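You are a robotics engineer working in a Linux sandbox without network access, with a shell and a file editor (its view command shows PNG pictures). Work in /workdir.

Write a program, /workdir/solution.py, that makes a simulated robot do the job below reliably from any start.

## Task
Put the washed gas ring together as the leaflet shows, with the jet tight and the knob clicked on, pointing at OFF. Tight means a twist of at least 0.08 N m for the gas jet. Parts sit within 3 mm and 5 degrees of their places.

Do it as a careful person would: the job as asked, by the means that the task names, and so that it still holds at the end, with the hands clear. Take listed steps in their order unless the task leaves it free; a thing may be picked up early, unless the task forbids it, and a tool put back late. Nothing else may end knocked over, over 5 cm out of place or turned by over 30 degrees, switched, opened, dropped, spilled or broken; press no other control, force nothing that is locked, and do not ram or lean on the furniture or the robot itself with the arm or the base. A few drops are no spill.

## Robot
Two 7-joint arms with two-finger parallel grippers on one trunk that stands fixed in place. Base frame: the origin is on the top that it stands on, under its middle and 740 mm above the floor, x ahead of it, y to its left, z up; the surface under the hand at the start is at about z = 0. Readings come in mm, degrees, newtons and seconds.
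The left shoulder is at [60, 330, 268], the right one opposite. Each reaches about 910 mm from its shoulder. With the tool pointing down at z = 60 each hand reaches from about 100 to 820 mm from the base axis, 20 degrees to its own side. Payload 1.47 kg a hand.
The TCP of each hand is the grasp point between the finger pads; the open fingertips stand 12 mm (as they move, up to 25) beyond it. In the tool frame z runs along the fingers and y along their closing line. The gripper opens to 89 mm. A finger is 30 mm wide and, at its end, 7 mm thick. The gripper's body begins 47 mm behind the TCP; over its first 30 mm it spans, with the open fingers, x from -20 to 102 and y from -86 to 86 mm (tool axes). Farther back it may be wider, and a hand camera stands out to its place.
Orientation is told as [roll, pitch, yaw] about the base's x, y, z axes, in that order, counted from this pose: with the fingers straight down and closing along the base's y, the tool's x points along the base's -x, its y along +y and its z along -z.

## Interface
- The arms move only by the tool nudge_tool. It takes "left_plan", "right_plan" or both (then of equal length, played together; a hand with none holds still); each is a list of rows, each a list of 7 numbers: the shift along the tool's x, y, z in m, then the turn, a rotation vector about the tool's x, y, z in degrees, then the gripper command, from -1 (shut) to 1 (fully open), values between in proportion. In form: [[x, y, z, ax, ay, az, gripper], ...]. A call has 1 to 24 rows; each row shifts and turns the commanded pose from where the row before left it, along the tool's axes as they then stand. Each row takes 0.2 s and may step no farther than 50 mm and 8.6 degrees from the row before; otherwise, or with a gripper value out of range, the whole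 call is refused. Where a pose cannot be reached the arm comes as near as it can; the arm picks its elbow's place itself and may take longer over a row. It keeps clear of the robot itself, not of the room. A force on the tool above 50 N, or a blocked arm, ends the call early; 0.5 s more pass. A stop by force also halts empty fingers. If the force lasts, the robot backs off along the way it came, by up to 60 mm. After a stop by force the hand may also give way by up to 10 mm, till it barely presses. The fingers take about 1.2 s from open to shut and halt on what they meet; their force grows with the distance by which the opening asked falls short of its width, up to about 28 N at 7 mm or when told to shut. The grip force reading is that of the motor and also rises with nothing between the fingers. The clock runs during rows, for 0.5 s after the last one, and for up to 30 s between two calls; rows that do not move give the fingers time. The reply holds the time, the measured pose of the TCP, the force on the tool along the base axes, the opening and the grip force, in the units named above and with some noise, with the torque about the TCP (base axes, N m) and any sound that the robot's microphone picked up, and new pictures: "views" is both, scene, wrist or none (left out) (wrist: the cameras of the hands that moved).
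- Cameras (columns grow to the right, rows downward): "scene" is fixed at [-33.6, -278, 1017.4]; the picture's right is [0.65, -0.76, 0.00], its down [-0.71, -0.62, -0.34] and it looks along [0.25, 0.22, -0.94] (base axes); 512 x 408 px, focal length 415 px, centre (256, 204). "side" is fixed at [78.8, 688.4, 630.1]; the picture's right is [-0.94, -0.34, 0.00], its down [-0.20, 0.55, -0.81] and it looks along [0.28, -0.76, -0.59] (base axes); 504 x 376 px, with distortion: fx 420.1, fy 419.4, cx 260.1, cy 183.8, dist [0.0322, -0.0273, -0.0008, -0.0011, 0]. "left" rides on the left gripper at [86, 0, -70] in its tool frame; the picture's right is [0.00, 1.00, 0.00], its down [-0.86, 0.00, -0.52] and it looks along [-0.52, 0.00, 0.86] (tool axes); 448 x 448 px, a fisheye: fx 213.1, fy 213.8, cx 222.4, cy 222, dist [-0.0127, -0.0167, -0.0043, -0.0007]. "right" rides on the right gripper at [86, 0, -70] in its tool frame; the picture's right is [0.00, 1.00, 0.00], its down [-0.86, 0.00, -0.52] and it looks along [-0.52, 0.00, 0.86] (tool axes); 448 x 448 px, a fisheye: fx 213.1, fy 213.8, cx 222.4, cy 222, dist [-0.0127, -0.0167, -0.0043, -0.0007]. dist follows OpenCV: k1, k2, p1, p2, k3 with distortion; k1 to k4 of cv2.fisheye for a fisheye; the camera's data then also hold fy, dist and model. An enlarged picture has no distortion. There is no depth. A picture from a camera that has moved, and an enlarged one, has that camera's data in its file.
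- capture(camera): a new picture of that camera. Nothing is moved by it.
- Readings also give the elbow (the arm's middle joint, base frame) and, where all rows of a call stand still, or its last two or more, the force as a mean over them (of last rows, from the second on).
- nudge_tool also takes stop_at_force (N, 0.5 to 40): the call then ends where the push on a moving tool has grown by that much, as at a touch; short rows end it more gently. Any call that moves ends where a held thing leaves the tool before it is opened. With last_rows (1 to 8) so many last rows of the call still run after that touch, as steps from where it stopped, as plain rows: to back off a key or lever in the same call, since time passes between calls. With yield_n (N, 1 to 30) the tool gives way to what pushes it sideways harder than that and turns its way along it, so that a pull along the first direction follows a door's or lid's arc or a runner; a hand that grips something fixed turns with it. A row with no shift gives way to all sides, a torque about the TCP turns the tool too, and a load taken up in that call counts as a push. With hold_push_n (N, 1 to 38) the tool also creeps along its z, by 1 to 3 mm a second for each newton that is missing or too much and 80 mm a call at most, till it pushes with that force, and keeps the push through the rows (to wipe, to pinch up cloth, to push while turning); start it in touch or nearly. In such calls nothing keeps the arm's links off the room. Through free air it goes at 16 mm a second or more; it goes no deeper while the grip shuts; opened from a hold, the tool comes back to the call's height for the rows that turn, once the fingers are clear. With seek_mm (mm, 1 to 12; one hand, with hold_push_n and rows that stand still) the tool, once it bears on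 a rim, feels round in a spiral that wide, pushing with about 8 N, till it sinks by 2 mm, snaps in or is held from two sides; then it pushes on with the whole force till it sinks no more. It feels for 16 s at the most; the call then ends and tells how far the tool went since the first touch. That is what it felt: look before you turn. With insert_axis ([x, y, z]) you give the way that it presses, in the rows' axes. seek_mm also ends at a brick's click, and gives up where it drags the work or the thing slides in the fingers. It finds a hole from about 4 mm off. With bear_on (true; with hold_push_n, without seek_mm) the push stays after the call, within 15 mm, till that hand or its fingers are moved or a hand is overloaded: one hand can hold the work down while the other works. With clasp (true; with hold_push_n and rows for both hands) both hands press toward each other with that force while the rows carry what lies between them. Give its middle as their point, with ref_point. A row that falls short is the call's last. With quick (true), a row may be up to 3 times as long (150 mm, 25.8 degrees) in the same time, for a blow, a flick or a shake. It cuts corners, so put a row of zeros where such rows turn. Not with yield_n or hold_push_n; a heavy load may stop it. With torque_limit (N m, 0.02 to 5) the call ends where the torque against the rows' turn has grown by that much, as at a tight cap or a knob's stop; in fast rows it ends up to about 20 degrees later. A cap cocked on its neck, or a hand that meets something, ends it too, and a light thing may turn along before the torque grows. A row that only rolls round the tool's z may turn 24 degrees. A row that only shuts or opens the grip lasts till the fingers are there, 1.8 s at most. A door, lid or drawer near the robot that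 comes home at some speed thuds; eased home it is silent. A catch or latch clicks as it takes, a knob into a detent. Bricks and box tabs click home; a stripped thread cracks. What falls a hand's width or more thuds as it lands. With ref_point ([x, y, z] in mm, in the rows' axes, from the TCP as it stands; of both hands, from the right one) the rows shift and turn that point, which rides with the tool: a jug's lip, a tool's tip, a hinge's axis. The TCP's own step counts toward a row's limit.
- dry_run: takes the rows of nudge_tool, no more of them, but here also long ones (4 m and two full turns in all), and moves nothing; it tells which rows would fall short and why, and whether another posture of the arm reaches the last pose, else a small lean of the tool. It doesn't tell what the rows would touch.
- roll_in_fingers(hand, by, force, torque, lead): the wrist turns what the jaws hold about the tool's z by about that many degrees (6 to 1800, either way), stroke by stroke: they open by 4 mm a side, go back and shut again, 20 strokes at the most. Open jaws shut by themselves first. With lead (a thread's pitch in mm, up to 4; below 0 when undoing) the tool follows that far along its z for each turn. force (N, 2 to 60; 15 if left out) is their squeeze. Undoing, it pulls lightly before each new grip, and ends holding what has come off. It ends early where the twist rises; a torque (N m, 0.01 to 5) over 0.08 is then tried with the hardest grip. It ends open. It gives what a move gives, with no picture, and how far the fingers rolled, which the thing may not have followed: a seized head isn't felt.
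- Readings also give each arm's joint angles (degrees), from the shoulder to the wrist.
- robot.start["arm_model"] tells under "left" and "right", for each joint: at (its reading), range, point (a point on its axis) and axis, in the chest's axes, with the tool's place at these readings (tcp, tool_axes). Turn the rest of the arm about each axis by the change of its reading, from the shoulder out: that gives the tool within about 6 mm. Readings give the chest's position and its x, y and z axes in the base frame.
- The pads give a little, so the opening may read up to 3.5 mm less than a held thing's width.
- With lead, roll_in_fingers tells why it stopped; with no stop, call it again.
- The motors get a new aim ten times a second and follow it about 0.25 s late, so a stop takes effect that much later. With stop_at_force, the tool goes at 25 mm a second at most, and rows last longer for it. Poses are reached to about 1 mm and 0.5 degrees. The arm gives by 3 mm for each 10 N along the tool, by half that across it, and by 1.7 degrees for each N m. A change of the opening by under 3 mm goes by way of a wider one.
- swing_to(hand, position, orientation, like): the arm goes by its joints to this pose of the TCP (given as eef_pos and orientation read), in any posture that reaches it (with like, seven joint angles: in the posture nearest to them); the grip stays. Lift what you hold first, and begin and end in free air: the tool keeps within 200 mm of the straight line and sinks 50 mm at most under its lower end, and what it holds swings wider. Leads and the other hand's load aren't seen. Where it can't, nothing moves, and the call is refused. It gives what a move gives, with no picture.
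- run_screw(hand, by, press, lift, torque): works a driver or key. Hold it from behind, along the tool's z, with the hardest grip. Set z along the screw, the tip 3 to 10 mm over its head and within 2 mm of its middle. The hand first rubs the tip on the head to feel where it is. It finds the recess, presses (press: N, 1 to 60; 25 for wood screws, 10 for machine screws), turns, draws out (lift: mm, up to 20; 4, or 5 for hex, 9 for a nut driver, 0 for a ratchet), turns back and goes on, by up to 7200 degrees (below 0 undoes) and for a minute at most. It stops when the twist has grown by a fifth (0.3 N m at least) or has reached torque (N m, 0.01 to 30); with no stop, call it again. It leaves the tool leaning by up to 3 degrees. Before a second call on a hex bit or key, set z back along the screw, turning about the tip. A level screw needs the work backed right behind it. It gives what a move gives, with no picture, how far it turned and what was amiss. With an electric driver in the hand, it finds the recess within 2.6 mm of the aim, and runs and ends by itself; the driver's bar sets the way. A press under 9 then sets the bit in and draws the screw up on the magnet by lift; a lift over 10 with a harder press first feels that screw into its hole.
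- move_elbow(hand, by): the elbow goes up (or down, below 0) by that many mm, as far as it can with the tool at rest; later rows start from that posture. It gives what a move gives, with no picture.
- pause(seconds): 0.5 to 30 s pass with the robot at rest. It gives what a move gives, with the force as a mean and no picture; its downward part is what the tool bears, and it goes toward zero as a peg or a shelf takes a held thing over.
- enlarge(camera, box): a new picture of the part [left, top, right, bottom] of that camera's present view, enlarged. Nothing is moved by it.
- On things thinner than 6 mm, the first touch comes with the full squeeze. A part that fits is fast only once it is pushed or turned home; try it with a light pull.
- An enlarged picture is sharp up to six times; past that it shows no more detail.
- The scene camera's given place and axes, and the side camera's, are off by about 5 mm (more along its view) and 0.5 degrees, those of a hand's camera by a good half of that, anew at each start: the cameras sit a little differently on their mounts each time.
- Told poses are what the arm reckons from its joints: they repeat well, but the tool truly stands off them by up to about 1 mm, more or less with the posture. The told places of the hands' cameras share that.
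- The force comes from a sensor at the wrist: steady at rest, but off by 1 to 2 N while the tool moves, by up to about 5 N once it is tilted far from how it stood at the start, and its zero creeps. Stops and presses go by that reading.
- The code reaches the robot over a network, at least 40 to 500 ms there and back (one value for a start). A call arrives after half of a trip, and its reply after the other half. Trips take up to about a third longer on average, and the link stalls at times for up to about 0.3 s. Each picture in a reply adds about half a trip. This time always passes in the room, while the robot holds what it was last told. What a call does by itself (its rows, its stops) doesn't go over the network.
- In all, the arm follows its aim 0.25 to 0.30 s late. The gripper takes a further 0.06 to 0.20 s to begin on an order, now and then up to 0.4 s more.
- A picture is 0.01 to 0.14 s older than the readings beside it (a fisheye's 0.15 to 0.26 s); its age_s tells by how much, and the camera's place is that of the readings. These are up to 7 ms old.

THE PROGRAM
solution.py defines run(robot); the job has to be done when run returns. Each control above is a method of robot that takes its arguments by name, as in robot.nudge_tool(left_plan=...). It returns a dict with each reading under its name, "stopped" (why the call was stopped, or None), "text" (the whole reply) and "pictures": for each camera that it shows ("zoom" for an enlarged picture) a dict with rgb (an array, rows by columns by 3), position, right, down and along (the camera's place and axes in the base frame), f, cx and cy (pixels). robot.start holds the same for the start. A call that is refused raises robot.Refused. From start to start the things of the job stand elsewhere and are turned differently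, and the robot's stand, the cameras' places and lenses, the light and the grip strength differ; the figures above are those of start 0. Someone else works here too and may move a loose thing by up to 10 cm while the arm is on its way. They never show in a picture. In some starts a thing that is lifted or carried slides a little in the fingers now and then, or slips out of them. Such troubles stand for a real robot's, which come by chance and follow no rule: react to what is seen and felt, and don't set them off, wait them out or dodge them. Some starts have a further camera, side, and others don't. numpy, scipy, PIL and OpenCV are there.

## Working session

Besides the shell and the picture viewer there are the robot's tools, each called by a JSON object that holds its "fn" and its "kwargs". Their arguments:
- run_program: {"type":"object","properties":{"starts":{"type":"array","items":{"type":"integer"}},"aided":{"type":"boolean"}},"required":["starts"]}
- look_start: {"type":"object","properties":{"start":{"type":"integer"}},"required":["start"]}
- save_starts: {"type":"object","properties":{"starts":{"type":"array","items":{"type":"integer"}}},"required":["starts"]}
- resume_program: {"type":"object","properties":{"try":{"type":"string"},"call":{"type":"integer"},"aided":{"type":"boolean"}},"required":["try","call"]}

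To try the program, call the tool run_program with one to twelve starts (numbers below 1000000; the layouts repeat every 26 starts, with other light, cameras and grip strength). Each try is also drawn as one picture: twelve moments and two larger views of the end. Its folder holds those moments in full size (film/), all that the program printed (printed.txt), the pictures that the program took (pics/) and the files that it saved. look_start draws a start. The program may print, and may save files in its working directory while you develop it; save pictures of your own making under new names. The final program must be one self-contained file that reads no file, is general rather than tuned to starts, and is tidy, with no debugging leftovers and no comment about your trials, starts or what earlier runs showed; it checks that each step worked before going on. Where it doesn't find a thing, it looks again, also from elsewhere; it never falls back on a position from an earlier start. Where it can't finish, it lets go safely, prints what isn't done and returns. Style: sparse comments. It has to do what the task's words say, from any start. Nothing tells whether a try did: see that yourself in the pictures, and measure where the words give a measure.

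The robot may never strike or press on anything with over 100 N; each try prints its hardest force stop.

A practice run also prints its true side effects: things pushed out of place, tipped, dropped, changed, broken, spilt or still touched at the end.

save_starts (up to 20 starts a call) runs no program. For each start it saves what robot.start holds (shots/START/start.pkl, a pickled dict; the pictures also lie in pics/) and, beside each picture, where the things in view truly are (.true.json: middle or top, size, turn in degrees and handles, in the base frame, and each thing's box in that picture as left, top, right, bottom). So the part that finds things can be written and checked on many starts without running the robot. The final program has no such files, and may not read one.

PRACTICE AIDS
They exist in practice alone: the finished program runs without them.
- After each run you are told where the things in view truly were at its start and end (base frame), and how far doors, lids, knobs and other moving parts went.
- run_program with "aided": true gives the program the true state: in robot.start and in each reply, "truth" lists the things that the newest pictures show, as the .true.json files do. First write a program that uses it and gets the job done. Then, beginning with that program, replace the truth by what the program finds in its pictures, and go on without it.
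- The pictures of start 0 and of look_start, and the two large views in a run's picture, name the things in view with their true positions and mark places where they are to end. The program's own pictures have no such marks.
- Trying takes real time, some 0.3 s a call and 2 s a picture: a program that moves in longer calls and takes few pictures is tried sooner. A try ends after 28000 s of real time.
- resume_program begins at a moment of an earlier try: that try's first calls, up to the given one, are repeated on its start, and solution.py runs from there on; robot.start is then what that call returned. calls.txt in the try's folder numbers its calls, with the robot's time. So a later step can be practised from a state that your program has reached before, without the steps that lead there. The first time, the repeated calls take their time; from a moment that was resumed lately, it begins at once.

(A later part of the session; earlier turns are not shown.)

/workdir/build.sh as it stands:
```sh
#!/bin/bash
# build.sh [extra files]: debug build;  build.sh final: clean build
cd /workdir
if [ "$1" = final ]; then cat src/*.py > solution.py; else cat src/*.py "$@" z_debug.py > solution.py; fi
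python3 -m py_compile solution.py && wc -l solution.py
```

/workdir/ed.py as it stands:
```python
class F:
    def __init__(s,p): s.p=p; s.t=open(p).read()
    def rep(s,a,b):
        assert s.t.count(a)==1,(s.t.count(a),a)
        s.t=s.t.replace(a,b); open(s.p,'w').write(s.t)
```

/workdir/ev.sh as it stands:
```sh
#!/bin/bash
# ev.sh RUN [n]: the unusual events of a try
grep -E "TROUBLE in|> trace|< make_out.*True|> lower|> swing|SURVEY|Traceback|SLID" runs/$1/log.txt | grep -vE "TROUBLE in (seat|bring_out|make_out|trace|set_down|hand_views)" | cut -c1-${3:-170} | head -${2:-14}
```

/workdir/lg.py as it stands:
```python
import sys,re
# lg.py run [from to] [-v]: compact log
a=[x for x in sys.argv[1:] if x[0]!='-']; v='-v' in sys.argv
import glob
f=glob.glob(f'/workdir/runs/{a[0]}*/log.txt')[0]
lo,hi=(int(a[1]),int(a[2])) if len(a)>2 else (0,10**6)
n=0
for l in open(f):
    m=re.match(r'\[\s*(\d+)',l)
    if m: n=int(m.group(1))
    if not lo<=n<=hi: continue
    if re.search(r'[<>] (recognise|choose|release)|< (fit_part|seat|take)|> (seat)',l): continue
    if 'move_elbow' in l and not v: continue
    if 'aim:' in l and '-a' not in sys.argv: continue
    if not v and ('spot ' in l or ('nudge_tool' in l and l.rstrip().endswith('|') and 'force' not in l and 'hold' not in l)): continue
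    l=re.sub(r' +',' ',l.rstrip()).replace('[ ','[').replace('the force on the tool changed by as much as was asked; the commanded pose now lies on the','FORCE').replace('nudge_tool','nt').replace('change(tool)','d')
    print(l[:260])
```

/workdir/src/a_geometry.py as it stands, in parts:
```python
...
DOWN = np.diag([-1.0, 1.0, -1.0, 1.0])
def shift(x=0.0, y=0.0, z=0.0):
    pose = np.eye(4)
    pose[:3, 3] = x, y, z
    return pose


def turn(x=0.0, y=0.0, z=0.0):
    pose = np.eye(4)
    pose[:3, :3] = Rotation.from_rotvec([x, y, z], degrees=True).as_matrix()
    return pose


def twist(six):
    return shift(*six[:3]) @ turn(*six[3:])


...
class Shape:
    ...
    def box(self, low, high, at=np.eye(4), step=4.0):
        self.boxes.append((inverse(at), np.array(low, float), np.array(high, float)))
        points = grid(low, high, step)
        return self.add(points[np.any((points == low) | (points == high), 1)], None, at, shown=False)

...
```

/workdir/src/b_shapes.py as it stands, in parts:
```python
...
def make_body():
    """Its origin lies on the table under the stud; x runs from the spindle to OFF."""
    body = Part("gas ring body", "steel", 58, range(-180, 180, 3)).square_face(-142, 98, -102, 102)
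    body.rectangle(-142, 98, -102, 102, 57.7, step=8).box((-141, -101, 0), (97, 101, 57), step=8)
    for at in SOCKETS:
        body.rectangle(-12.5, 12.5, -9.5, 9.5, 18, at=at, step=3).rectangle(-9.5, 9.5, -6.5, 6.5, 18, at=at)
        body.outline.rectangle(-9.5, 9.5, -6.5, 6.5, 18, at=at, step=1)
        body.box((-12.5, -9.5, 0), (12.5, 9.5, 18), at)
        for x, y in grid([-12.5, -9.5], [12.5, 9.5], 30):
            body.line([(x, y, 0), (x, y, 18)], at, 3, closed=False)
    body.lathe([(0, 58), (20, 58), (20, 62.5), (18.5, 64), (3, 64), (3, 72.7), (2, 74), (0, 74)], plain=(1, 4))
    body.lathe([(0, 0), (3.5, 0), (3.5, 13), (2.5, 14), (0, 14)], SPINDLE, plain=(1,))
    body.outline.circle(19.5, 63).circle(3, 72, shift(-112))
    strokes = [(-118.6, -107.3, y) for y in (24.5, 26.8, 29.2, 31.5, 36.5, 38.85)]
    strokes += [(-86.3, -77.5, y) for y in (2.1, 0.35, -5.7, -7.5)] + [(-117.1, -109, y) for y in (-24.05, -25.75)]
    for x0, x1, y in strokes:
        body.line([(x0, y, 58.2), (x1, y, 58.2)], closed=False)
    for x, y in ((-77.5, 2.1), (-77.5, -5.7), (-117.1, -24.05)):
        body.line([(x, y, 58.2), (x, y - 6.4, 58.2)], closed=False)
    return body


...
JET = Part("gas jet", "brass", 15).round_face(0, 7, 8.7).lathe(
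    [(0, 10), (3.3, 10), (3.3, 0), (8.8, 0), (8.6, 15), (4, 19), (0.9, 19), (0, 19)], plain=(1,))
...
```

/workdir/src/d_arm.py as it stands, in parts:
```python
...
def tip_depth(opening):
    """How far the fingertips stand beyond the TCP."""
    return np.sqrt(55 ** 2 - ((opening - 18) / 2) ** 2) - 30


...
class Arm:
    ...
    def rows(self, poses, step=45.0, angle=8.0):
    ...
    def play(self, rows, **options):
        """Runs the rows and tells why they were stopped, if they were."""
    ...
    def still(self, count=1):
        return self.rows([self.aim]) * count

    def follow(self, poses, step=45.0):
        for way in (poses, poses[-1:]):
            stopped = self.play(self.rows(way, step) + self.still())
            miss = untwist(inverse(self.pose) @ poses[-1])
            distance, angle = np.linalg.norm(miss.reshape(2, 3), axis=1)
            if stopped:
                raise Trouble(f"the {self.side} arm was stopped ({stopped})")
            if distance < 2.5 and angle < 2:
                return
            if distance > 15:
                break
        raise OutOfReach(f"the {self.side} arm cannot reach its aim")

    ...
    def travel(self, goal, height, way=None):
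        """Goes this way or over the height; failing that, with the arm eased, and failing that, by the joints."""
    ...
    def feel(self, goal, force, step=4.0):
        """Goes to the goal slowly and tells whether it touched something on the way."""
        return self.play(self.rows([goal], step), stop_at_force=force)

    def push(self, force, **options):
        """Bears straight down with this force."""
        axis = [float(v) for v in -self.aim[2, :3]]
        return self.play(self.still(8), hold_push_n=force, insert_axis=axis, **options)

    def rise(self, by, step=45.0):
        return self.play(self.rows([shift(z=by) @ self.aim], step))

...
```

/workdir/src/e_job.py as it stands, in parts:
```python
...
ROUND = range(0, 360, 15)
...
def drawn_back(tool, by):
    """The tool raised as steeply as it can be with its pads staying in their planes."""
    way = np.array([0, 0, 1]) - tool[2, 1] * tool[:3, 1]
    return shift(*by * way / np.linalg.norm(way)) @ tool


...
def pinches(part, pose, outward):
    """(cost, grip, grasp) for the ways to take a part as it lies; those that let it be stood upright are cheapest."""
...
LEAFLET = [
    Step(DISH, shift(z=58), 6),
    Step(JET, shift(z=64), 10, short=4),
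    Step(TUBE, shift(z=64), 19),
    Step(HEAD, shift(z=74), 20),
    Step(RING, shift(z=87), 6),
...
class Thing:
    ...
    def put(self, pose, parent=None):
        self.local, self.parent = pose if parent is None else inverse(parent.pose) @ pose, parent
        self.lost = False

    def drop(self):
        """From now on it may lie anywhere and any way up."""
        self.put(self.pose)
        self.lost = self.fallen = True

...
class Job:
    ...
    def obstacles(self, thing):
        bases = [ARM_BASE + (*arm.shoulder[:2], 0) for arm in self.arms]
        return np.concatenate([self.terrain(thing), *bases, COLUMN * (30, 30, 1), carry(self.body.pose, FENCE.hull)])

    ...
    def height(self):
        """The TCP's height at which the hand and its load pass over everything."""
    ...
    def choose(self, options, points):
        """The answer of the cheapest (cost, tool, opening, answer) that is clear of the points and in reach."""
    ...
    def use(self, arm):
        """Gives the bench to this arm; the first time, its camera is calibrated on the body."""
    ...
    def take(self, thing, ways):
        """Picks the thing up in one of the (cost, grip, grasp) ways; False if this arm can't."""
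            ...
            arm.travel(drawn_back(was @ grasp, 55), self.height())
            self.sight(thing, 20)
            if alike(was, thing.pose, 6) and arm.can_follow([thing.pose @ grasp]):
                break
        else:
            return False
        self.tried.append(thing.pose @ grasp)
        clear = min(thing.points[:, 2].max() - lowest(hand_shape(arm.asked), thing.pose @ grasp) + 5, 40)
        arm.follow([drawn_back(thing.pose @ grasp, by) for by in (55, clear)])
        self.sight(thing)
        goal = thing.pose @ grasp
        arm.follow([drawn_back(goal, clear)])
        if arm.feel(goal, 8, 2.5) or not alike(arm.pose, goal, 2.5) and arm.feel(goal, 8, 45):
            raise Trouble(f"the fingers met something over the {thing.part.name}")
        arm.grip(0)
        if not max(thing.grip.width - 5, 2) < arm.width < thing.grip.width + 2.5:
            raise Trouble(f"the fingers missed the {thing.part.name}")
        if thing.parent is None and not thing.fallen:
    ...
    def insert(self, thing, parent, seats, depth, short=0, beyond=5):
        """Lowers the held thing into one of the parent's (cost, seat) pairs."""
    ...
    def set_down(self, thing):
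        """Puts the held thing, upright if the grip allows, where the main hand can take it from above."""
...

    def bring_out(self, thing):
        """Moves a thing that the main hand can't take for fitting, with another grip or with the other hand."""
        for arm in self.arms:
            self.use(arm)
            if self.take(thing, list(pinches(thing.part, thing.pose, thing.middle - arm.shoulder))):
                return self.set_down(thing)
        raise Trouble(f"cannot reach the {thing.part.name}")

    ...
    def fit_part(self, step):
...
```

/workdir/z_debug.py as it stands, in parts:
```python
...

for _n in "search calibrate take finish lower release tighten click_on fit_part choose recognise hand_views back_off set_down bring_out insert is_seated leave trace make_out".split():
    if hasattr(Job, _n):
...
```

{"fn": "run_program", "kwargs": {"starts": [1101,1104,1108,1109,1110,1111,1112,1113], "aided": true}}

```text
start 1101: the program ran to its end; ended at 620 s after 282 calls; force stops 0; side effects: none; picture: runs/036_start1101/film.png
truly, at the start (base frame, mm): spill dish middle [379.0, 67.0, 10.0], turned -71.0 degrees; mixing tube middle [108.0, -435.0, 15.0], turned 18.0 degrees; burner head middle [468.0, -361.0, 12.0], turned -87.0 degrees; flame ring middle [186.0, 105.0, 6.0], turned -84.0 degrees; ring cover middle [235.0, -362.0, 7.0], turned -84.0 degrees; inner crown middle [353.0, -343.0, 8.0], turned -27.0 degrees; flame cap middle [162.0, -224.0, 8.0], turned 114.0 degrees; pot support middle [380.0, -485.0, 47.0], turned -93.0 degrees; pot support middle [425.0, -488.0, 47.0], turned -93.0 degrees; pot support middle [471.0, -490.0, 47.0], turned -93.0 degrees; pot support middle [517.0, -493.0, 47.0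], turned -93.0 degrees; gas jet middle [182.0, -76.0, 10.0], turned -4.0 degrees; gas knob middle [185.0, -12.0, 13.0], turned 67.0 degrees; blue draining holder middle [448.0, -493.0, 16.0], turned -93.0 degrees; leaflet middle [637.0, -164.0, 133.0], turned -89.0 degrees; gas ring body middle [402.0, -175.0, 38.0], turned -90.0 degrees
truly, at the end (base frame, mm): spill dish middle [412.0, -174.0, 68.0], turned -86.0 degrees; mixing tube middle [413.0, -174.0, 79.0], turned 76.0 degrees; burner head middle [468.0, -361.0, 12.0], turned -87.0 degrees; flame ring middle [186.0, 105.0, 6.0], turned -84.0 degrees; ring cover middle [235.0, -362.0, 7.0], turned -84.0 degrees; inner crown middle [353.0, -343.0, 8.0], turned -27.0 degrees; flame cap middle [162.0, -224.0, 8.0], turned 114.0 degrees; pot support middle [380.0, -485.0, 47.0], turned -93.0 degrees; pot support middle [425.0, -488.0, 47.0], turned -93.0 degrees; pot support middle [471.0, -490.0, 47.0], turned -93.0 degrees; pot support middle [517.0, -493.0, 47.0], turned -93.0 degrees; gas jet middle [412.0, -175.0, 74.0], turned -44.0 degrees; gas knob middle [300.0, -175.0, 73.0], turned -90.0 degrees; blue roasting pan middle [380.0, 565.0, 26.0], turned -90.0 degrees; salt grinding ring middle [113.0, -717.0, 8.0], turned -90.0 degrees; mill spindle middle [188.0, -797.0, 88.0], turned -90.0 degrees
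The gas ring is together.

start 1104: the program ran to its end; ended at 778 s after 341 calls; force stops 0; side effects: none; picture: runs/036_start1104/film.png
truly, at the start (base frame, mm): spill dish middle [359.0, 269.0, 10.0], turned 102.0 degrees; mixing tube middle [156.0, -218.0, 15.0], turned -123.0 degrees; burner head middle [400.0, -206.0, 12.0], turned -83.0 degrees; flame ring middle [198.0, 211.0, 6.0], turned -100.0 degrees; ring cover middle [257.0, -203.0, 7.0], turned 174.0 degrees; inner crown middle [140.0, 46.0, 8.0], turned -71.0 degrees; flame cap middle [66.0, -179.0, 8.0], turned 94.0 degrees; pot support middle [172.0, -316.0, 47.0], turned -99.0 degrees; pot support middle [218.0, -323.0, 47.0], turned -99.0 degrees; pot support middle [263.0, -331.0, 47.0], turned -99.0 degrees; pot support middle [309.0, -338.0, 47.0], turned -99.0 degrees; gas jet middle [156.0, 112.0, 10.0], turned 41.0 degrees; gas knob middle [28.0, 120.0, 13.0], turned 136.0 degrees; leaflet middle [584.0, -25.0, 133.0], turned -90.0 degrees; gas ring body middle [352.0, -25.0, 38.0], turned -90.0 degrees; blue draining holder middle [240.0, -331.0, 16.0], turned -99.0 degrees
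truly, at the end (base frame, mm): spill dish middle [363.0, -25.0, 68.0], turned 87.0 degrees; mixing tube middle [362.0, -25.0, 79.0], turned 74.0 degrees; burner head middle [400.0, -206.0, 12.0], turned -83.0 degrees; flame ring middle [198.0, 211.0, 6.0], turned -100.0 degrees; ring cover middle [257.0, -203.0, 7.0], turned 174.0 degrees; inner crown middle [140.0, 46.0, 8.0], turned -71.0 degrees; flame cap middle [66.0, -179.0, 8.0], turned 94.0 degrees; pot support middle [172.0, -316.0, 47.0], turned -99.0 degrees; pot support middle [218.0, -323.0, 47.0], turned -99.0 degrees; pot support middle [263.0, -331.0, 47.0], turned -99.0 degrees; pot support middle [309.0, -338.0, 47.0], turned -99.0 degrees; gas jet middle [362.0, -25.0, 74.0], turned 52.0 degrees; gas knob middle [250.0, -25.0, 73.0], turned -90.0 degrees; mill spindle middle [138.0, -647.0, 88.0], turned -90.0 degrees; foil-wrapped potato middle [293.0, 490.0, 24.0], turned 6.0 degrees; spindle holder middle [138.0, -715.0, 9.0], turned -90.0 degrees
The gas ring is together.

start 1108: the program ran to its end; ended at 1050 s after 491 calls; force stops 0; side effects: none; picture: runs/036_start1108/film.png
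truly, at the start (base frame, mm): spill dish middle [444.0, 38.0, 10.0], turned -93.0 degrees; mixing tube middle [156.0, -160.0, 15.0], turned 25.0 degrees; burner head middle [446.0, -359.0, 12.0], turned -86.0 degrees; flame ring middle [283.0, 7.0, 6.0], turned 8.0 degrees; ring cover middle [306.0, -368.0, 7.0], turned -86.0 degrees; inner crown middle [62.0, -177.0, 8.0], turned 58.0 degrees; flame cap middle [152.0, -250.0, 8.0], turned 170.0 degrees; pot support middle [295.0, -479.0, 47.0], turned -93.0 degrees; pot support middle [341.0, -481.0, 47.0], turned -93.0 degrees; pot support middle [387.0, -483.0, 47.0], turned -93.0 degrees; pot support middle [433.0, -485.0, 47.0], turned -93.0 degrees; gas jet middle [94.0, -96.0, 10.0], turned -126.0 degrees; gas knob middle [175.0, 41.0, 13.0], turned -164.0 degrees; leaflet middle [634.0, -175.0, 133.0], turned -90.0 degrees; blue draining holder middle [364.0, -486.0, 16.0], turned -93.0 degrees; mill collar middle [313.0, -617.0, 10.0], turned -90.0 degrees
truly, at the end (base frame, mm): spill dish middle [413.0, -174.0, 68.0], turned -168.0 degrees; mixing tube middle [412.0, -175.0, 79.0], turned -11.0 degrees; burner head middle [446.0, -359.0, 12.0], turned -86.0 degrees; flame ring middle [283.0, 7.0, 6.0], turned 8.0 degrees; ring cover middle [306.0, -368.0, 7.0], turned -86.0 degrees; inner crown middle [62.0, -177.0, 8.0], turned 58.0 degrees; flame cap middle [152.0, -250.0, 8.0], turned 170.0 degrees; pot support middle [295.0, -479.0, 47.0], turned -93.0 degrees; pot support middle [341.0, -481.0, 47.0], turned -93.0 degrees; pot support middle [387.0, -483.0, 47.0], turned -93.0 degrees; pot support middle [433.0, -485.0, 47.0], turned -93.0 degrees; gas jet middle [392.0, -131.0, 71.0],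 turned 120.0 degrees; gas knob middle [300.0, -175.0, 73.0], turned -90.0 degrees; salt grinding ring middle [113.0, -717.0, 8.0], turned -90.0 degrees; mill spindle middle [188.0, -797.0, 88.0], turned -90.0 degrees; top nut middle [130.0, -637.0, 9.0], turned -90.0 degrees
FAILED gas jet cannot reach the gas jet
The gas ring is together.

start 1109: the program ran to its end; ended at 660 s after 309 calls; force stops 0; side effects: none; picture: runs/036_start1109/film.png
truly, at the start (base frame, mm): spill dish middle [439.0, 176.0, 10.0], turned -96.0 degrees; mixing tube middle [104.0, -109.0, 15.0], turned 166.0 degrees; burner head middle [507.0, -325.0, 12.0], turned -66.0 degrees; flame ring middle [279.0, 224.0, 6.0], turned -100.0 degrees; ring cover middle [293.0, -207.0, 7.0], turned -83.0 degrees; inner crown middle [88.0, -226.0, 8.0], turned 13.0 degrees; flame cap middle [175.0, -136.0, 8.0], turned 24.0 degrees; pot support middle [246.0, -343.0, 47.0], turned -85.0 degrees; pot support middle [292.0, -339.0, 47.0], turned -85.0 degrees; pot support middle [338.0, -335.0, 47.0], turned -85.0 degrees; pot support middle [384.0, -331.0, 47.0], turned -85.0 degrees; gas jet middle [207.0, 107.0, 10.0], turned 98.0 degrees; gas knob middle [110.0, 42.0, 13.0], turned 23.0 degrees; gas ring body middle [402.0, -25.0, 38.0], turned -90.0 degrees; blue draining holder middle [315.0, -340.0, 16.0], turned -85.0 degrees; leaflet middle [634.0, -25.0, 133.0], turned -90.0 degrees
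truly, at the end (base frame, mm): spill dish middle [411.0, -25.0, 68.0], turned -110.0 degrees; mixing tube middle [412.0, -25.0, 79.0], turned 133.0 degrees; burner head middle [507.0, -325.0, 12.0], turned -66.0 degrees; flame ring middle [279.0, 224.0, 6.0], turned -100.0 degrees; ring cover middle [293.0, -207.0, 7.0], turned -83.0 degrees; inner crown middle [88.0, -226.0, 8.0], turned 13.0 degrees; flame cap middle [175.0, -136.0, 8.0], turned 24.0 degrees; pot support middle [246.0, -343.0, 47.0], turned -85.0 degrees; pot support middle [292.0, -339.0, 47.0], turned -85.0 degrees; pot support middle [338.0, -335.0, 47.0], turned -85.0 degrees; pot support middle [384.0, -331.0, 47.0], turned -85.0 degrees; gas jet middle [412.0, -25.0, 74.0], turned 82.0 degrees; gas knob middle [300.0, -25.0, 73.0], turned -90.0 degrees; foil-wrapped potato middle [343.0, 490.0, 24.0], turned 6.0 degrees; mill spindle middle [188.0, -647.0, 88.0], turned -90.0 degrees; blue roasting pan middle [380.0, 715.0, 26.0], turned -90.0 degrees
The gas ring is together.

start 1110: the program ran to its end; ended at 599 s after 300 calls; force stops 0; side effects: none; picture: runs/036_start1110/film.png
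truly, at the start (base frame, mm): spill dish middle [395.0, 270.0, 10.0], turned -84.0 degrees; mixing tube middle [170.0, -16.0, 15.0], turned -41.0 degrees; burner head middle [405.0, -202.0, 12.0], turned -84.0 degrees; flame ring middle [233.0, 180.0, 6.0], turned 106.0 degrees; ring cover middle [260.0, -209.0, 7.0], turned -88.0 degrees; inner crown middle [101.0, -153.0, 8.0], turned 97.0 degrees; flame cap middle [115.0, -229.0, 8.0], turned -170.0 degrees; pot support middle [247.0, -319.0, 47.0], turned -94.0 degrees; pot support middle [292.0, -321.0, 47.0], turned -94.0 degrees; pot support middle [338.0, -324.0, 47.0], turned -94.0 degrees; pot support middle [384.0, -327.0, 47.0], turned -94.0 degrees; gas jet middle [118.0, -47.0, 10.0], turned 98.0 degrees; gas knob middle [55.0, 122.0, 13.0], turned 176.0 degrees; gas ring body middle [352.0, -25.0, 38.0], turned -90.0 degrees; blue draining holder middle [315.0, -326.0, 16.0], turned -94.0 degrees; leaflet middle [588.0, 13.0, 133.0], turned -90.0 degrees
truly, at the end (base frame, mm): spill dish middle [362.0, -25.0, 68.0], turned -84.0 degrees; mixing tube middle [362.0, -25.0, 79.0], turned -74.0 degrees; burner head middle [405.0, -202.0, 12.0], turned -84.0 degrees; flame ring middle [233.0, 180.0, 6.0], turned 106.0 degrees; ring cover middle [260.0, -209.0, 7.0], turned -88.0 degrees; inner crown middle [101.0, -153.0, 8.0], turned 97.0 degrees; flame cap middle [115.0, -229.0, 8.0], turned -170.0 degrees; pot support middle [247.0, -319.0, 47.0], turned -94.0 degrees; pot support middle [292.0, -321.0, 47.0], turned -94.0 degrees; pot support middle [338.0, -324.0, 47.0], turned -94.0 degrees; pot support middle [384.0, -327.0, 47.0], turned -94.0 degrees; gas jet middle [362.0, -25.0,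 74.0], turned 90.0 degrees; gas knob middle [250.0, -25.0, 73.0], turned -90.0 degrees; mill spindle middle [138.0, -647.0, 88.0], turned -90.0 degrees; foil-wrapped potato middle [293.0, 490.0, 24.0], turned 6.0 degrees; blue roasting pan middle [330.0, 715.0, 26.0], turned -90.0 degrees
The gas ring is together.

start 1111: the program ran to its end; ended at 562 s after 273 calls; force stops 0; side effects: none; picture: runs/036_start1111/film.png
truly, at the start (base frame, mm): spill dish middle [436.0, 187.0, 10.0], turned -90.0 degrees; mixing tube middle [92.0, -40.0, 15.0], turned 62.0 degrees; burner head middle [534.0, -317.0, 12.0], turned 168.0 degrees; flame ring middle [285.0, 222.0, 6.0], turned -103.0 degrees; ring cover middle [332.0, -205.0, 7.0], turned -97.0 degrees; inner crown middle [190.0, -25.0, 8.0], turned -87.0 degrees; flame cap middle [134.0, 185.0, 8.0], turned 88.0 degrees; pot support middle [204.0, -317.0, 47.0], turned -99.0 degrees; pot support middle [250.0, -325.0, 47.0], turned -99.0 degrees; pot support middle [295.0, -332.0, 47.0], turned -99.0 degrees; pot support middle [341.0, -340.0, 47.0], turned -99.0 degrees; gas jet middle [237.0, 100.0, 10.0], turned -105.0 degrees; gas knob middle [100.0, 21.0, 13.0], turned -147.0 degrees; gas ring body middle [402.0, -25.0, 38.0], turned -90.0 degrees; leaflet middle [634.0, -25.0, 133.0], turned -90.0 degrees; foil-wrapped potato middle [343.0, 404.0, 24.0], turned 12.0 degrees
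truly, at the end (base frame, mm): spill dish middle [412.0, -25.0, 68.0], turned -122.0 degrees; mixing tube middle [412.0, -25.0, 79.0], turned 14.0 degrees; burner head middle [534.0, -317.0, 12.0], turned 168.0 degrees; flame ring middle [285.0, 222.0, 6.0], turned -103.0 degrees; ring cover middle [332.0, -205.0, 7.0], turned -97.0 degrees; inner crown middle [190.0, -25.0, 8.0], turned -87.0 degrees; flame cap middle [134.0, 185.0, 8.0], turned 88.0 degrees; pot support middle [204.0, -317.0, 47.0], turned -99.0 degrees; pot support middle [250.0, -325.0, 47.0], turned -99.0 degrees; pot support middle [295.0, -332.0, 47.0], turned -99.0 degrees; pot support middle [341.0, -340.0, 47.0], turned -99.0 degrees; gas jet middle [412.0, -25.0, 74.0], turned -148.0 degrees; gas knob middle [300.0, -25.0, 73.0], turned -90.0 degrees; foil-wrapped potato middle [343.0, 490.0, 24.0], turned 6.0 degrees; mill spindle middle [188.0, -647.0, 88.0], turned -90.0 degrees; blue roasting pan middle [380.0, 715.0, 26.0], turned -90.0 degrees
The gas ring is together.

start 1112: the program ran to its end; ended at 1028 s after 529 calls; force stops 14, the hardest at 59 N; side effects: none; picture: runs/036_start1112/film.png
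truly, at the start (base frame, mm): spill dish middle [428.0, 50.0, 10.0], turned -159.0 degrees; mixing tube middle [205.0, -103.0, 15.0], turned 41.0 degrees; burner head middle [434.0, -354.0, 12.0], turned -87.0 degrees; flame ring middle [216.0, 144.0, 6.0], turned -91.0 degrees; ring cover middle [268.0, -362.0, 7.0], turned -84.0 degrees; inner crown middle [148.0, -399.0, 8.0], turned -147.0 degrees; flame cap middle [195.0, -195.0, 8.0], turned 42.0 degrees; pot support middle [280.0, -491.0, 47.0], turned -82.0 degrees; pot support middle [325.0, -484.0, 47.0], turned -82.0 degrees; pot support middle [371.0, -478.0, 47.0], turned -82.0 degrees; pot support middle [416.0, -471.0, 47.0], turned -82.0 degrees; gas jet middle [155.0, -118.0, 10.0], turned 37.0 degrees; gas knob middle [290.0, -19.0, 13.0], turned -56.0 degrees; clear mill barrel middle [328.0, -703.0, 35.0], turned -90.0 degrees; mill spindle middle [188.0, -797.0, 88.0], turned -90.0 degrees; white mill foot middle [203.0, -710.0, 15.0], turned -90.0 degrees
truly, at the end (base frame, mm): spill dish middle [412.0, -174.0, 68.0], turned 125.0 degrees; mixing tube middle [412.0, -175.0, 79.0], turned 4.0 degrees; burner head middle [434.0, -354.0, 12.0], turned -87.0 degrees; flame ring middle [216.0, 144.0, 6.0], turned -91.0 degrees; ring cover middle [268.0, -362.0, 7.0], turned -84.0 degrees; inner crown middle [148.0, -399.0, 8.0], turned -147.0 degrees; flame cap middle [195.0, -195.0, 8.0], turned 42.0 degrees; pot support middle [280.0, -491.0, 47.0], turned -82.0 degrees; pot support middle [325.0, -484.0, 47.0], turned -82.0 degrees; pot support middle [371.0, -478.0, 47.0], turned -82.0 degrees; pot support middle [416.0, -471.0, 47.0], turned -82.0 degrees; gas jet middle [257.0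, -109.0, 9.0], turned 92.0 degrees; gas knob middle [300.0, -175.0, 73.0], turned -90.0 degrees; blue roasting pan middle [380.0, 565.0, 26.0], turned -90.0 degrees; salt grinding ring middle [113.0, -717.0, 8.0], turned -90.0 degrees; mill spindle middle [188.0, -797.0, 88.0], turned -90.0 degrees
FAILED gas jet the right arm was stopped (stopped in row 3 (right hand): the force on the tool passed its limit at 50 N (the readings are from after the stop); the commanded pose is now the measured one)
The gas ring is together.

start 1113: the program ran to its end; ended at 587 s after 306 calls; force stops 0; side effects: none; picture: runs/036_start1113/film.png
truly, at the start (base frame, mm): spill dish middle [346.0, 211.0, 10.0], turned -81.0 degrees; mixing tube middle [85.0, 5.0, 15.0], turned 159.0 degrees; burner head middle [371.0, -214.0, 12.0], turned -89.0 degrees; flame ring middle [193.0, 177.0, 6.0], turned 176.0 degrees; ring cover middle [241.0, -212.0, 7.0], turned -86.0 degrees; inner crown middle [152.0, -15.0, 8.0], turned -169.0 degrees; flame cap middle [56.0, -217.0, 8.0], turned 27.0 degrees; pot support middle [211.0, -328.0, 47.0], turned -86.0 degrees; pot support middle [257.0, -325.0, 47.0], turned -86.0 degrees; pot support middle [303.0, -322.0, 47.0], turned -86.0 degrees; pot support middle [349.0, -319.0, 47.0], turned -86.0 degrees; gas jet middle [165.0, 53.0, 10.0], turned 24.0 degrees; gas knob middle [84.0, 98.0, 13.0], turned 21.0 degrees; blue draining holder middle [280.0, -327.0, 16.0], turned -86.0 degrees; gas ring body middle [352.0, -25.0, 38.0], turned -90.0 degrees; leaflet middle [584.0, -25.0, 133.0], turned -90.0 degrees
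truly, at the end (base frame, mm): spill dish middle [362.0, -24.0, 68.0], turned 161.0 degrees; mixing tube middle [363.0, -24.0, 79.0], turned 115.0 degrees; burner head middle [371.0, -214.0, 12.0], turned -89.0 degrees; flame ring middle [193.0, 177.0, 6.0], turned 176.0 degrees; ring cover middle [241.0, -212.0, 7.0], turned -86.0 degrees; inner crown middle [152.0, -15.0, 8.0], turned -169.0 degrees; flame cap middle [56.0, -217.0, 8.0], turned 27.0 degrees; pot support middle [211.0, -328.0, 47.0], turned -86.0 degrees; pot support middle [257.0, -325.0, 47.0], turned -86.0 degrees; pot support middle [303.0, -322.0, 47.0], turned -86.0 degrees; pot support middle [349.0, -319.0, 47.0], turned -86.0 degrees; gas jet middle [362.0, -25.0, 74.0], turned 12.0 degrees; gas knob middle [250.0, -25.0, 73.0], turned -90.0 degrees; mill spindle middle [138.0, -647.0, 88.0], turned -90.0 degrees; foil-wrapped potato middle [293.0, 490.0, 24.0], turned 6.0 degrees; blue roasting pan middle [330.0, 715.0, 26.0], turned -90.0 degrees
The gas ring is together.
```

```bash
cd /workdir; ./ev.sh 036_start1112 14 200; echo; ./ev.sh 036_start1108 12 200
```

```text
[ 69  135.9] ! TROUBLE in insert DROPPED ON PURPOSE
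[ 72  140.0] > trace gas jet[ 359.06 -142.11  114.68   -0.12   -0.16  -24.12]
[ 81  151.5] SURVEY gas jet [ 359.05 -142.09    0.  ] 200 3 41s best [(4.9, [411.0, -177.0, 71.0]), (4.5, [413.0, -175.0, 73.0])] truth [([257.0, -109.0, 9.0], 88)]
[ 91  178.7] SURVEY gas jet [ 411.31 -176.98   71.18] 30 3 26s best [(4.9, [410.0, -175.0, 73.0]), (4.7, [411.0, -174.0, 74.0])] truth [([257.0, -109.0, 9.0], 88)]
[100  197.1] SURVEY gas jet [ 359.05 -142.09  124.18] 30 3 18s best [(2.6, [346.0, -167.0, 75.0]), (2.5, [346.0, -169.0, 71.0])] truth [([257.0, -109.0, 9.0], 88)]
[110  219.0] SURVEY gas jet [291.5  -65.12   0.  ] 200 3 28s best [(5.2, [256.0, -109.0, 9.0]), (5.1, [257.0, -109.0, 8.0])] truth [([257.0, -109.0, 9.0], 88)]
[119  242.1] SURVEY gas jet [ 255.92 -109.4     8.78] 30 3 19s best [(5.5, [257.0, -109.0, 9.0]), (5.4, [257.0, -110.0, 8.0])] truth [([257.0, -109.0, 9.0], 88)]
[119  242.1] < make_out gas jet[ 266.69 -107.7     8.79  118.09   -1.19 -114.37] = True
[127  264.8] ! TROUBLE in take the right arm was stopped (stopped in row 3 (right hand): the force on the tool passed its limit at 59 N (the readings are from after the stop); the commanded pose is no
[129  267.3] > trace gas jet[ 267.06 -107.87    8.64  117.51   -2.4  -115.96]
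[138  280.2] SURVEY gas jet [ 257.69 -109.42    8.66] 30 3 14s best [(5.5, [258.0, -108.0, 13.0]), (5.5, [257.0, -109.0, 9.0])] truth [([257.0, -109.0, 9.0], 87)]
[138  280.2] < make_out gas jet[ 266.2  -107.62    8.77 -119.79  -23.19  129.84] = True
[145  295.6] ! TROUBLE in take the right arm was stopped (stopped in row 3 (right hand): the force on the tool passed its limit at 50 N (the readings are from after the stop); the commanded pose is no
[147  298.1] > trace gas jet[ 266.8  -107.75    8.86 -120.37  -23.34  129.31]

[ 41   88.5]    SLID spill dish [ 2.1  -0.11 -1.12] 0 True
[ 69  120.6] ! TROUBLE in insert DROPPED ON PURPOSE
[ 72  124.0] > trace gas jet[ 411.97 -174.97  115.55   -0.06    0.15  -44.75]
[ 81  134.2] SURVEY gas jet [ 412.   -174.98    0.  ] 200 3 30s best [(9.2, [391.0, -132.0, 71.0]), (9.0, [390.0, -133.0, 71.0])] truth [([392.0, -131.0, 71.0], 88)]
[ 90  158.9] SURVEY gas jet [ 391.4  -132.12   71.18] 30 3 32s best [(10.2, [392.0, -132.0, 71.0]), (8.9, [392.0, -132.0, 70.0])] truth [([392.0, -131.0, 71.0], 88)]
[ 90  158.9] < make_out gas jet[ 383.7  -135.91   69.88  -15.27   87.19   25.63] = True
[111  217.6] > trace gas jet[ 383.7  -135.91   69.88  -15.27   87.19   25.63]
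[125  242.6] SURVEY gas jet [ 392.23 -131.75   70.27] 30 3 24s best [(10.1, [392.0, -132.0, 70.0]), (9.2, [390.0, -133.0, 71.0])] truth [([392.0, -131.0, 71.0], 88)]
[125  242.6] < make_out gas jet[ 383.6  -135.53   69.63   -7.39   89.53   32.84] = True
[133  271.9] > trace gas jet[ 383.6  -135.53   69.63   -7.39   89.53   32.84]
[144  287.3] SURVEY gas jet [ 392.17 -131.44   69.91] 30 3 16s best [(10.1, [392.0, -132.0, 70.0]), (9.2, [390.0, -132.0, 71.0])] truth [([392.0, -131.0, 71.0], 88)]
[144  287.3] < make_out gas jet[ 383.5  -135.78   69.3   -19.83   86.44   20.52] = True
```

```bash
cd /workdir; python3 lg.py 036_start1112 119 146 -v | grep -vE "hand_views|SURVEY|settle|search" | cut -c1-210 | head -42; ls runs/036_start1112/f12* 
```

```text
[119 242.1] < make_out gas jet[266.69 -107.7 8.79 118.09 -1.19 -114.37] = True
[119 242.1] < trace gas jet[266.69 -107.7 8.79 118.09 -1.19 -114.37] = None
[120 242.1] move_elbow r 0 {'hand': 'right', 'by': 300} [270.9 -135.7 250.4] [0. 0. 120.] F [0.4 0.6 0.2] T [-0.08 0.05 0.01] w 88.9 E 529 | right hand out of reach, approached as far as the arm can: row 1
[120 250.3] > take gas jet[266.69 -107.7 8.79 118.09 -1.19 -114.37] .
[120 250.3] > bring_out gas jet[266.69 -107.7 8.79 118.09 -1.19 -114.37]
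[121 250.3] move_elbow r 0 {'hand': 'right', 'by': 300} [270.8 -135.8 250.4] [0. 0. 120.1] F [-0.2 0.5 0.1] T [-0.06 -0.02 0.01] w 88.9 E 529 | right hand out of reach, approached as far as the arm can: row 1
[121 251.4] > take gas jet[266.69 -107.7 8.79 118.09 -1.19 -114.37] .
[123 251.4] nt r 24 [255. -118.7 177.9] [-1.1 -9.3 -82.1] F [0.3 0.3 0. ] T [-0.05 0.04 0. ] w 30.0 E 549 |
[124 258.8] nt r 17 [245. -110.3 85.4] [-1.9 -14.8 11.1] F [-0.3 0.2 1.2] T [-0.05 -0.01 0. ] w 30.0 E 547 |
[125 262.9] FIT sight gas jet score 0.79 n 123 d [0.22 -0.25 -0.37 0.29 1.37 1.16] in body [-145.01 67.25 9.11 117.12 -2.51 -116.38]
[125 262.9] FIT sight gas jet score 0.76 n 123 d [0.47 -0.17 -0.37 0.24 1.87 0.97] in body [-143.38 67.58 7.03 116.49 -2.31 -116.74]
[125 262.9] FIT sight gas jet score 0.80 n 123 d [-0.22 -0.23 0.12 0.28 0.99 1.12] in body [-146.34 67.07 10.74 117.53 -2.46 -115.99]
[127 262.9] nt r 3 [245.9 -104.9 77.4] [-2.5 -15.2 9.8] F [-1.8 1.4 3. ] T [-0.1 0.02 -0.02] w 36.5 E 553 | stops so far: 1, the hardest at 59 N stopped in row 3 (right hand): the force on the tool passed its l
[127 264.8] ! TROUBLE in take the right arm was stopped (stopped in row 3 (right hand): the force on the tool passed its limit at 59 N (the readings are from after the stop); the commanded pose is now the measu
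[127 264.8] ! TROUBLE in bring_out the right arm was stopped (stopped in row 3 (right hand): the force on the tool passed its limit at 59 N (the readings are from after the stop); the commanded pose is now the 
[127 264.8] > back_off gas jet[267.06 -107.87 8.64 117.51 -2.4 -115.96] False
[128 264.8] nt r 3 [245.9 -104.9 106.5] [-1.9 -14.9 9.7] F [-0.3 0.3 0.8] T [-0.05 -0.02 -0.01] w 29.3 E 540 | stops so far: 1, the hardest at 59 N
[129 266.1] move_elbow r 0 {'hand': 'right', 'by': 300} [245.9 -105.1 106.2] [-2. -14.8 9.7] F [-0.2 0.3 1.1] T [-0.04 0. 0. ] w 29.3 E 545 | right hand out of reach, approached as far as the arm can: row 1 sto
[129 267.3] < back_off gas jet[267.06 -107.87 8.64 117.51 -2.4 -115.96] = None
[129 267.3] > trace gas jet[267.06 -107.87 8.64 117.51 -2.4 -115.96]
[129 267.3] > make_out gas jet[267.06 -107.87 8.64 117.51 -2.4 -115.96] [267.06 -107.87 8.64 117.51 -2.4 -115.96]
[131 267.3] nt r 14 [232.2 -95.2 249.5] [0. -0.1 -30.3] F [-0.2 0.2 0.2] T [-0.04 -0.04 0.01] w 88.9 E 531 | stops so far: 1, the hardest at 59 N
[134 271.0] nt r 17 [272.8 -83.9 249.8] [-0.1 -0.2 -119.8] F [0. 0.3 0.2] T [-0.05 0. 0.01] w 88.9 E 549 | stops so far: 1, the hardest at 59 N
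[137 275.6] nt r 17 [283.8 -125.5 250.1] [0.1 -0.2 150.1] F [-0.2 0.4 0. ] T [-0.05 -0.02 0.01] w 88.9 E 536 | stops so far: 1, the hardest at 59 N
[138 280.2] < make_out gas jet[266.2 -107.62 8.77 -119.79 -23.19 129.84] = True
[138 280.2] < trace gas jet[266.2 -107.62 8.77 -119.79 -23.19 129.84] = None
[139 280.2] move_elbow r 0 {'hand': 'right', 'by': 300} [283.8 -125.5 250.1] [0.1 -0.2 150.1] F [0.2 0.4 0. ] T [-0.06 0.04 0.01] w 88.9 E 536 | right hand out of reach, approached as far as the arm can: row 1 
[139 287.5] > take gas jet[266.2 -107.62 8.77 -119.79 -23.19 129.84] .
[139 287.5] > bring_out gas jet[266.2 -107.62 8.77 -119.79 -23.19 129.84]
[140 287.5] move_elbow r 0 {'hand': 'right', 'by': 300} [283.8 -125.5 250.1] [0.1 -0.2 150.1] F [0.1 0.5 0.1] T [-0.08 0.01 0.01] w 88.9 E 536 | right hand out of reach, approached as far as the arm can: row 1 
[140 288.5] > take gas jet[266.2 -107.62 8.77 -119.79 -23.19 129.84] .
[142 288.5] nt r 12 [244.5 -109.3 84.9] [2. 15.1 -169.6] F [-0.4 0.4 1.3] T [-0.05 0. 0. ] w 30.0 E 547 | stops so far: 1, the hardest at 59 N
[143 293.8] FIT sight gas jet score 0.68 n 34 d [0.33 0.22 0.25 -0. 0.43 0.01] in body [-144.82 67.47 8.63 -120.25 -23.22 129.36]
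[143 293.8] FIT sight gas jet score 0.69 n 34 d [0.25 0.16 0.19 -0.04 0.38 0.1 ] in body [-145.56 67.35 6.66 -120.18 -23.1 129.36]
[143 293.8] FIT sight gas jet score 0.72 n 33 d [0.41 0.23 0.33 0.01 0.52 -0.02] in body [-144.09 67.64 10.58 -120.36 -23.28 129.28]
[145 293.8] nt r 3 [246.2 -108.5 78. ] [2.3 15.5 -169.6] F [-0.8 0.2 1.8] T [-0.05 0.06 -0.02] w 30.0 E 549 | stops so far: 2, the hardest at 59 N stopped in row 3 (right hand): the force on the tool passed its
[145 295.6] ! TROUBLE in take the right arm was stopped (stopped in row 3 (right hand): the force on the tool passed its limit at 50 N (the readings are from after the stop); the commanded pose is now the measu
[145 295.6] ! TROUBLE in bring_out the right arm was stopped (stopped in row 3 (right hand): the force on the tool passed its limit at 50 N (the readings are from after the stop); the commanded pose is now the 
[145 295.6] > back_off gas jet[266.8 -107.75 8.86 -120.37 -23.34 129.31] False
[146 295.6] nt r 3 [246.1 -106.7 107.8] [2. 15.5 -169.7] F [-0.1 0.2 1.4] T [-0.02 0.04 0. ] w 30.0 E 537 | stops so far: 2, the hardest at 59 N
runs/036_start1112/f125_sight_jet.jpg
runs/036_start1112/f125_sight_jet.pkl
```

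```bash
cd /workdir; python3 - <<'E'
import sys; sys.path.insert(0,'/workdir')
from ed import F
f=F('src/b_shapes.py')
f.rep(".box((-141, -101, 0), (97, 101, 57), step=8)",".box((-144, -104, 0), (100, 104, 57), step=5)")
f=F('src/d_arm.py')
f.rep('''    def follow(self, poses, step=45.0):
        for way in (poses, poses[-1:]):
            stopped = self.play(self.rows(way, step) + self.still())''','''    def follow(self, poses, step=45.0, **options):
        for way in (poses, poses[-1:]):
            stopped = self.play(self.rows(way, step) + self.still(), **options)''')
f=F('src/e_job.py')
f.rep('''        arm.follow([drawn_back(thing.pose @ grasp, by) for by in (55, clear)])
''','''        arm.follow([drawn_back(thing.pose @ grasp, by) for by in (55, clear)], stop_at_force=10)
''')
f.rep('''    def bring_out(self, thing):
        """Moves a thing that the main hand can't take for fitting, with another grip or with the other hand."""
        for arm in self.arms:
            self.use(arm)
            if self.take(thing, list(pinches(thing.part, thing.pose, thing.middle - arm.shoulder))):
                return self.set_down(thing)
''','''    def rake(self, thing):
        """Drags a hemmed-in thing into the open with the shut fingertips on its top; False if this arm can't."""
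        arm, points, own, options = self.arm, self.obstacles(thing), thing.points, []
        walls = cKDTree(points[points[:, 2] > own[:, 2].min() + 4, :2])
        top = min(own[own[:, 2] > own[:, 2].max() - 1], key=lambda point: np.linalg.norm(point - thing.middle))
        for yaw, ahead, side in product(ROUND, (-6, 0, 6, 11), (0, 180)):
            way = turn(z=yaw)[:3, 0]
            tool = shift(*top + ahead * way) @ turn(z=yaw + side) @ shift(z=tip_depth(0)) @ DOWN
            options.append((ahead / 4 - walls.query((thing.middle + 12 * way)[:2])[0], tool, 0, (tool, way)))
        if (chosen := self.choose(options, points)) is None:
            return False
        tool, way = chosen
        arm.asked = 0
        arm.travel(shift(z=55) @ tool, self.height())
        thing.drop()
        if not arm.feel(shift(z=2) @ tool, 8):
            arm.push(4)
            arm.play(arm.rows([shift(*25 * way) @ arm.aim], 3), hold_push_n=4)
        arm.rise(55, 10)
        return True

    def bring_out(self, thing):
        """Moves a thing that the main hand can't take for fitting, with another grip or with the other hand."""
        for arm in self.arms:
            self.use(arm)
            if self.take(thing, list(pinches(thing.part, thing.pose, thing.middle - arm.shoulder))):
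                return self.set_down(thing)
        for arm in self.arms if thing.parent is None else ():
            self.use(arm)
            if self.rake(thing):
                return None
''')
E
ls runs/036_start1108/state* runs/036_start1112/state*
cat > r.py <<'E'
RESUME="/workdir/runs/036_start1112/state01_52.pkl"
def EXPERIMENT(job):
    for arm in job.arms:
        arm.aim, arm.doubt = arm.pose, np.eye(6)
    job.arm.parked = False
    jet = next(t for t in job.things if t.part is JET)
    jet.put(twist(AT)); jet.drop()
    try:
        job.fit_part(LEAFLET[1])
    except Hopeless as e:
        print("FAILED", e)
AT=[266.69, -107.7, 8.79, 118.09, -1.19, -114.37]
E
sed -i "s#state01_52.pkl#$(basename runs/036_start1112/state01*)#" r.py; sed -i 's/"search calibrate take finish/"search rake calibrate take finish/' z_debug.py; ./build.sh r.py
```

```text
runs/036_start1108/state00_28.pkl
runs/036_start1108/state01_362.pkl
runs/036_start1108/state01_52.pkl
runs/036_start1108/state02_426.pkl
runs/036_start1112/state00_28.pkl
runs/036_start1112/state01_372.pkl
runs/036_start1112/state01_52.pkl
runs/036_start1112/state02_463.pkl
1941 solution.py
```

{"fn": "resume_program", "kwargs": {"try": "036_start1112", "call": 119, "aided": true}}

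```text
start 1112: the program ran to its end; ended at 657 s after 162 calls; force stops 0; side effects: none; picture: runs/037_start1112/film.png
truly, at the start (base frame, mm): spill dish middle [428.0, 50.0, 10.0], turned -159.0 degrees; mixing tube middle [205.0, -103.0, 15.0], turned 41.0 degrees; burner head middle [434.0, -354.0, 12.0], turned -87.0 degrees; flame ring middle [216.0, 144.0, 6.0], turned -91.0 degrees; ring cover middle [268.0, -362.0, 7.0], turned -84.0 degrees; inner crown middle [148.0, -399.0, 8.0], turned -147.0 degrees; flame cap middle [195.0, -195.0, 8.0], turned 42.0 degrees; pot support middle [280.0, -491.0, 47.0], turned -82.0 degrees; pot support middle [325.0, -484.0, 47.0], turned -82.0 degrees; pot support middle [371.0, -478.0, 47.0], turned -82.0 degrees; pot support middle [416.0, -471.0, 47.0], turned -82.0 degrees; gas jet middle [155.0, -118.0, 10.0], turned 37.0 degrees; gas knob middle [290.0, -19.0, 13.0], turned -56.0 degrees; clear mill barrel middle [328.0, -703.0, 35.0], turned -90.0 degrees; mill spindle middle [188.0, -797.0, 88.0], turned -90.0 degrees; white mill foot middle [203.0, -710.0, 15.0], turned -90.0 degrees
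truly, at the end (base frame, mm): spill dish middle [412.0, -174.0, 68.0], turned 125.0 degrees; mixing tube middle [191.0, -101.0, 15.0], turned 34.0 degrees; burner head middle [434.0, -354.0, 12.0], turned -87.0 degrees; flame ring middle [216.0, 144.0, 6.0], turned -91.0 degrees; ring cover middle [268.0, -362.0, 7.0], turned -84.0 degrees; inner crown middle [148.0, -399.0, 8.0], turned -147.0 degrees; flame cap middle [195.0, -195.0, 8.0], turned 42.0 degrees; pot support middle [280.0, -491.0, 47.0], turned -82.0 degrees; pot support middle [325.0, -484.0, 47.0], turned -82.0 degrees; pot support middle [371.0, -478.0, 47.0], turned -82.0 degrees; pot support middle [416.0, -471.0, 47.0], turned -82.0 degrees; gas jet middle [412.0, -175.0, 74.0], turned 153.0 degrees; gas knob middle [290.0, -19.0, 13.0], turned -56.0 degrees; gas ring body middle [402.0, -175.0, 38.0], turned -90.0 degrees; leaflet middle [636.0, -178.0, 133.0], turned -91.0 degrees; blue roasting pan middle [380.0, 565.0, 26.0], turned -90.0 degrees
```

```bash
cd /workdir; grep -E "TROUBLE in (take|rake|set_down|insert)|rake|TOOK|make_out.*True|> lower|swing|hold_push" runs/037_start1112/log.txt | cut -c1-230 | head -30
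sed -i "s#036_start1112#036_start1108#; s#^AT=.*#AT=[383.7,-135.91,69.88,-15.27,87.19,25.63]#" r.py; ./build.sh r.py
```

```text
[382  258.2] < make_out gas jet[ 266.25 -108.18    8.79  116.13   -2.57 -117.26] = True
[404  318.4] > rake gas jet[ 266.25 -108.18    8.79  116.13   -2.57 -117.26]
[409  331.9]    nudge_tool r 8 {'hold_push_n': 4, 'insert_axis': [-0.0005543353160935107, -0.0004208948913273119, 0.9999997577798959]} [ 245.5 -112.1   42. ] [  0.   -0.1 179.7] F [-1.8 -0.5  3.7] T [ 0.   -0.03  0.02] w 0.0 E 532
[410  334.2]    nudge_tool r 9 {'hold_push_n': 4} [ 220.6 -112.6   37.1] [  0.    0.  179.7] F [-0.2  0.2  0.2] T [-0.04 -0.02  0.01] w 0.0 E 532 | 
[411  339.6] < rake gas jet[ 266.25 -108.18    8.79  116.13   -2.57 -117.26] = True
[421  355.2] < make_out gas jet[ 266.83 -107.81    8.79  118.23   -6.86 -119.03] = True
[428  376.7] > rake gas jet[ 266.83 -107.81    8.79  118.23   -6.86 -119.03]
[433  391.3]    nudge_tool r 8 {'hold_push_n': 4, 'insert_axis': [-0.00046818791142663155, -0.00020178910680808377, 0.9999998700406081]} [ 244.3 -110.8   42.2] [0.1 0.2 0.2] F [-2.9 -0.1  6.2] T [-0.01 -0.07  0.04] w 0.0 E 564 | 
[434  393.6]    nudge_tool r 9 {'hold_push_n': 4} [ 218.6 -111.4   37.3] [0.  0.3 0.1] F [-0.4  0.3  0.1] T [-0.04 -0.09  0.01] w 0.0 E 561 | 
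[435  398.1] < rake gas jet[ 266.83 -107.81    8.79  118.23   -6.86 -119.03] = True
[444  409.3] < make_out gas jet[ 254.74 -107.9    17.22  168.37   10.37  -60.39] = True
[457  434.5]    TOOK gas jet w 17.6 z 7.5 tool tilt 14 part tilt 139
[461  439.4] > lower gas jet[ 383.5    46.77   19.03 -126.68  -12.98  127.22] .
[475  462.6] < make_out gas jet[ 384.87   46.43    8.78  124.46   13.56 -128.59] = True
[488  486.1]    TOOK gas jet w 17.6 z 11 tool tilt 13 part tilt 86
[493  496.5] > lower gas jet[427.8   50.74  10.87   0.03   5.02 -19.96] .
[497  504.2] > swing [278.26 -82.55 330.   164.04  74.11   0.  ]
[498  504.2]    swing_to r 0 {'hand': 'right', 'position': [278.2634681825986, -82.5499460628103, 330.0], 'orientation': [0.0, 0.0, -131.3765228430081], 'like': [0, -30, 0, 100, 0, 80, 0]} [277.8 -82.5 329.3] [   0.1   -0.1 -131.5
[498  508.4] < swing = None
[509  526.0] < make_out gas jet[422.36  55.14   0.     0.     0.    35.65] = True
[521  544.8]    TOOK gas jet w 17.6 z 3 tool tilt 0 part tilt 0
1941 solution.py
```

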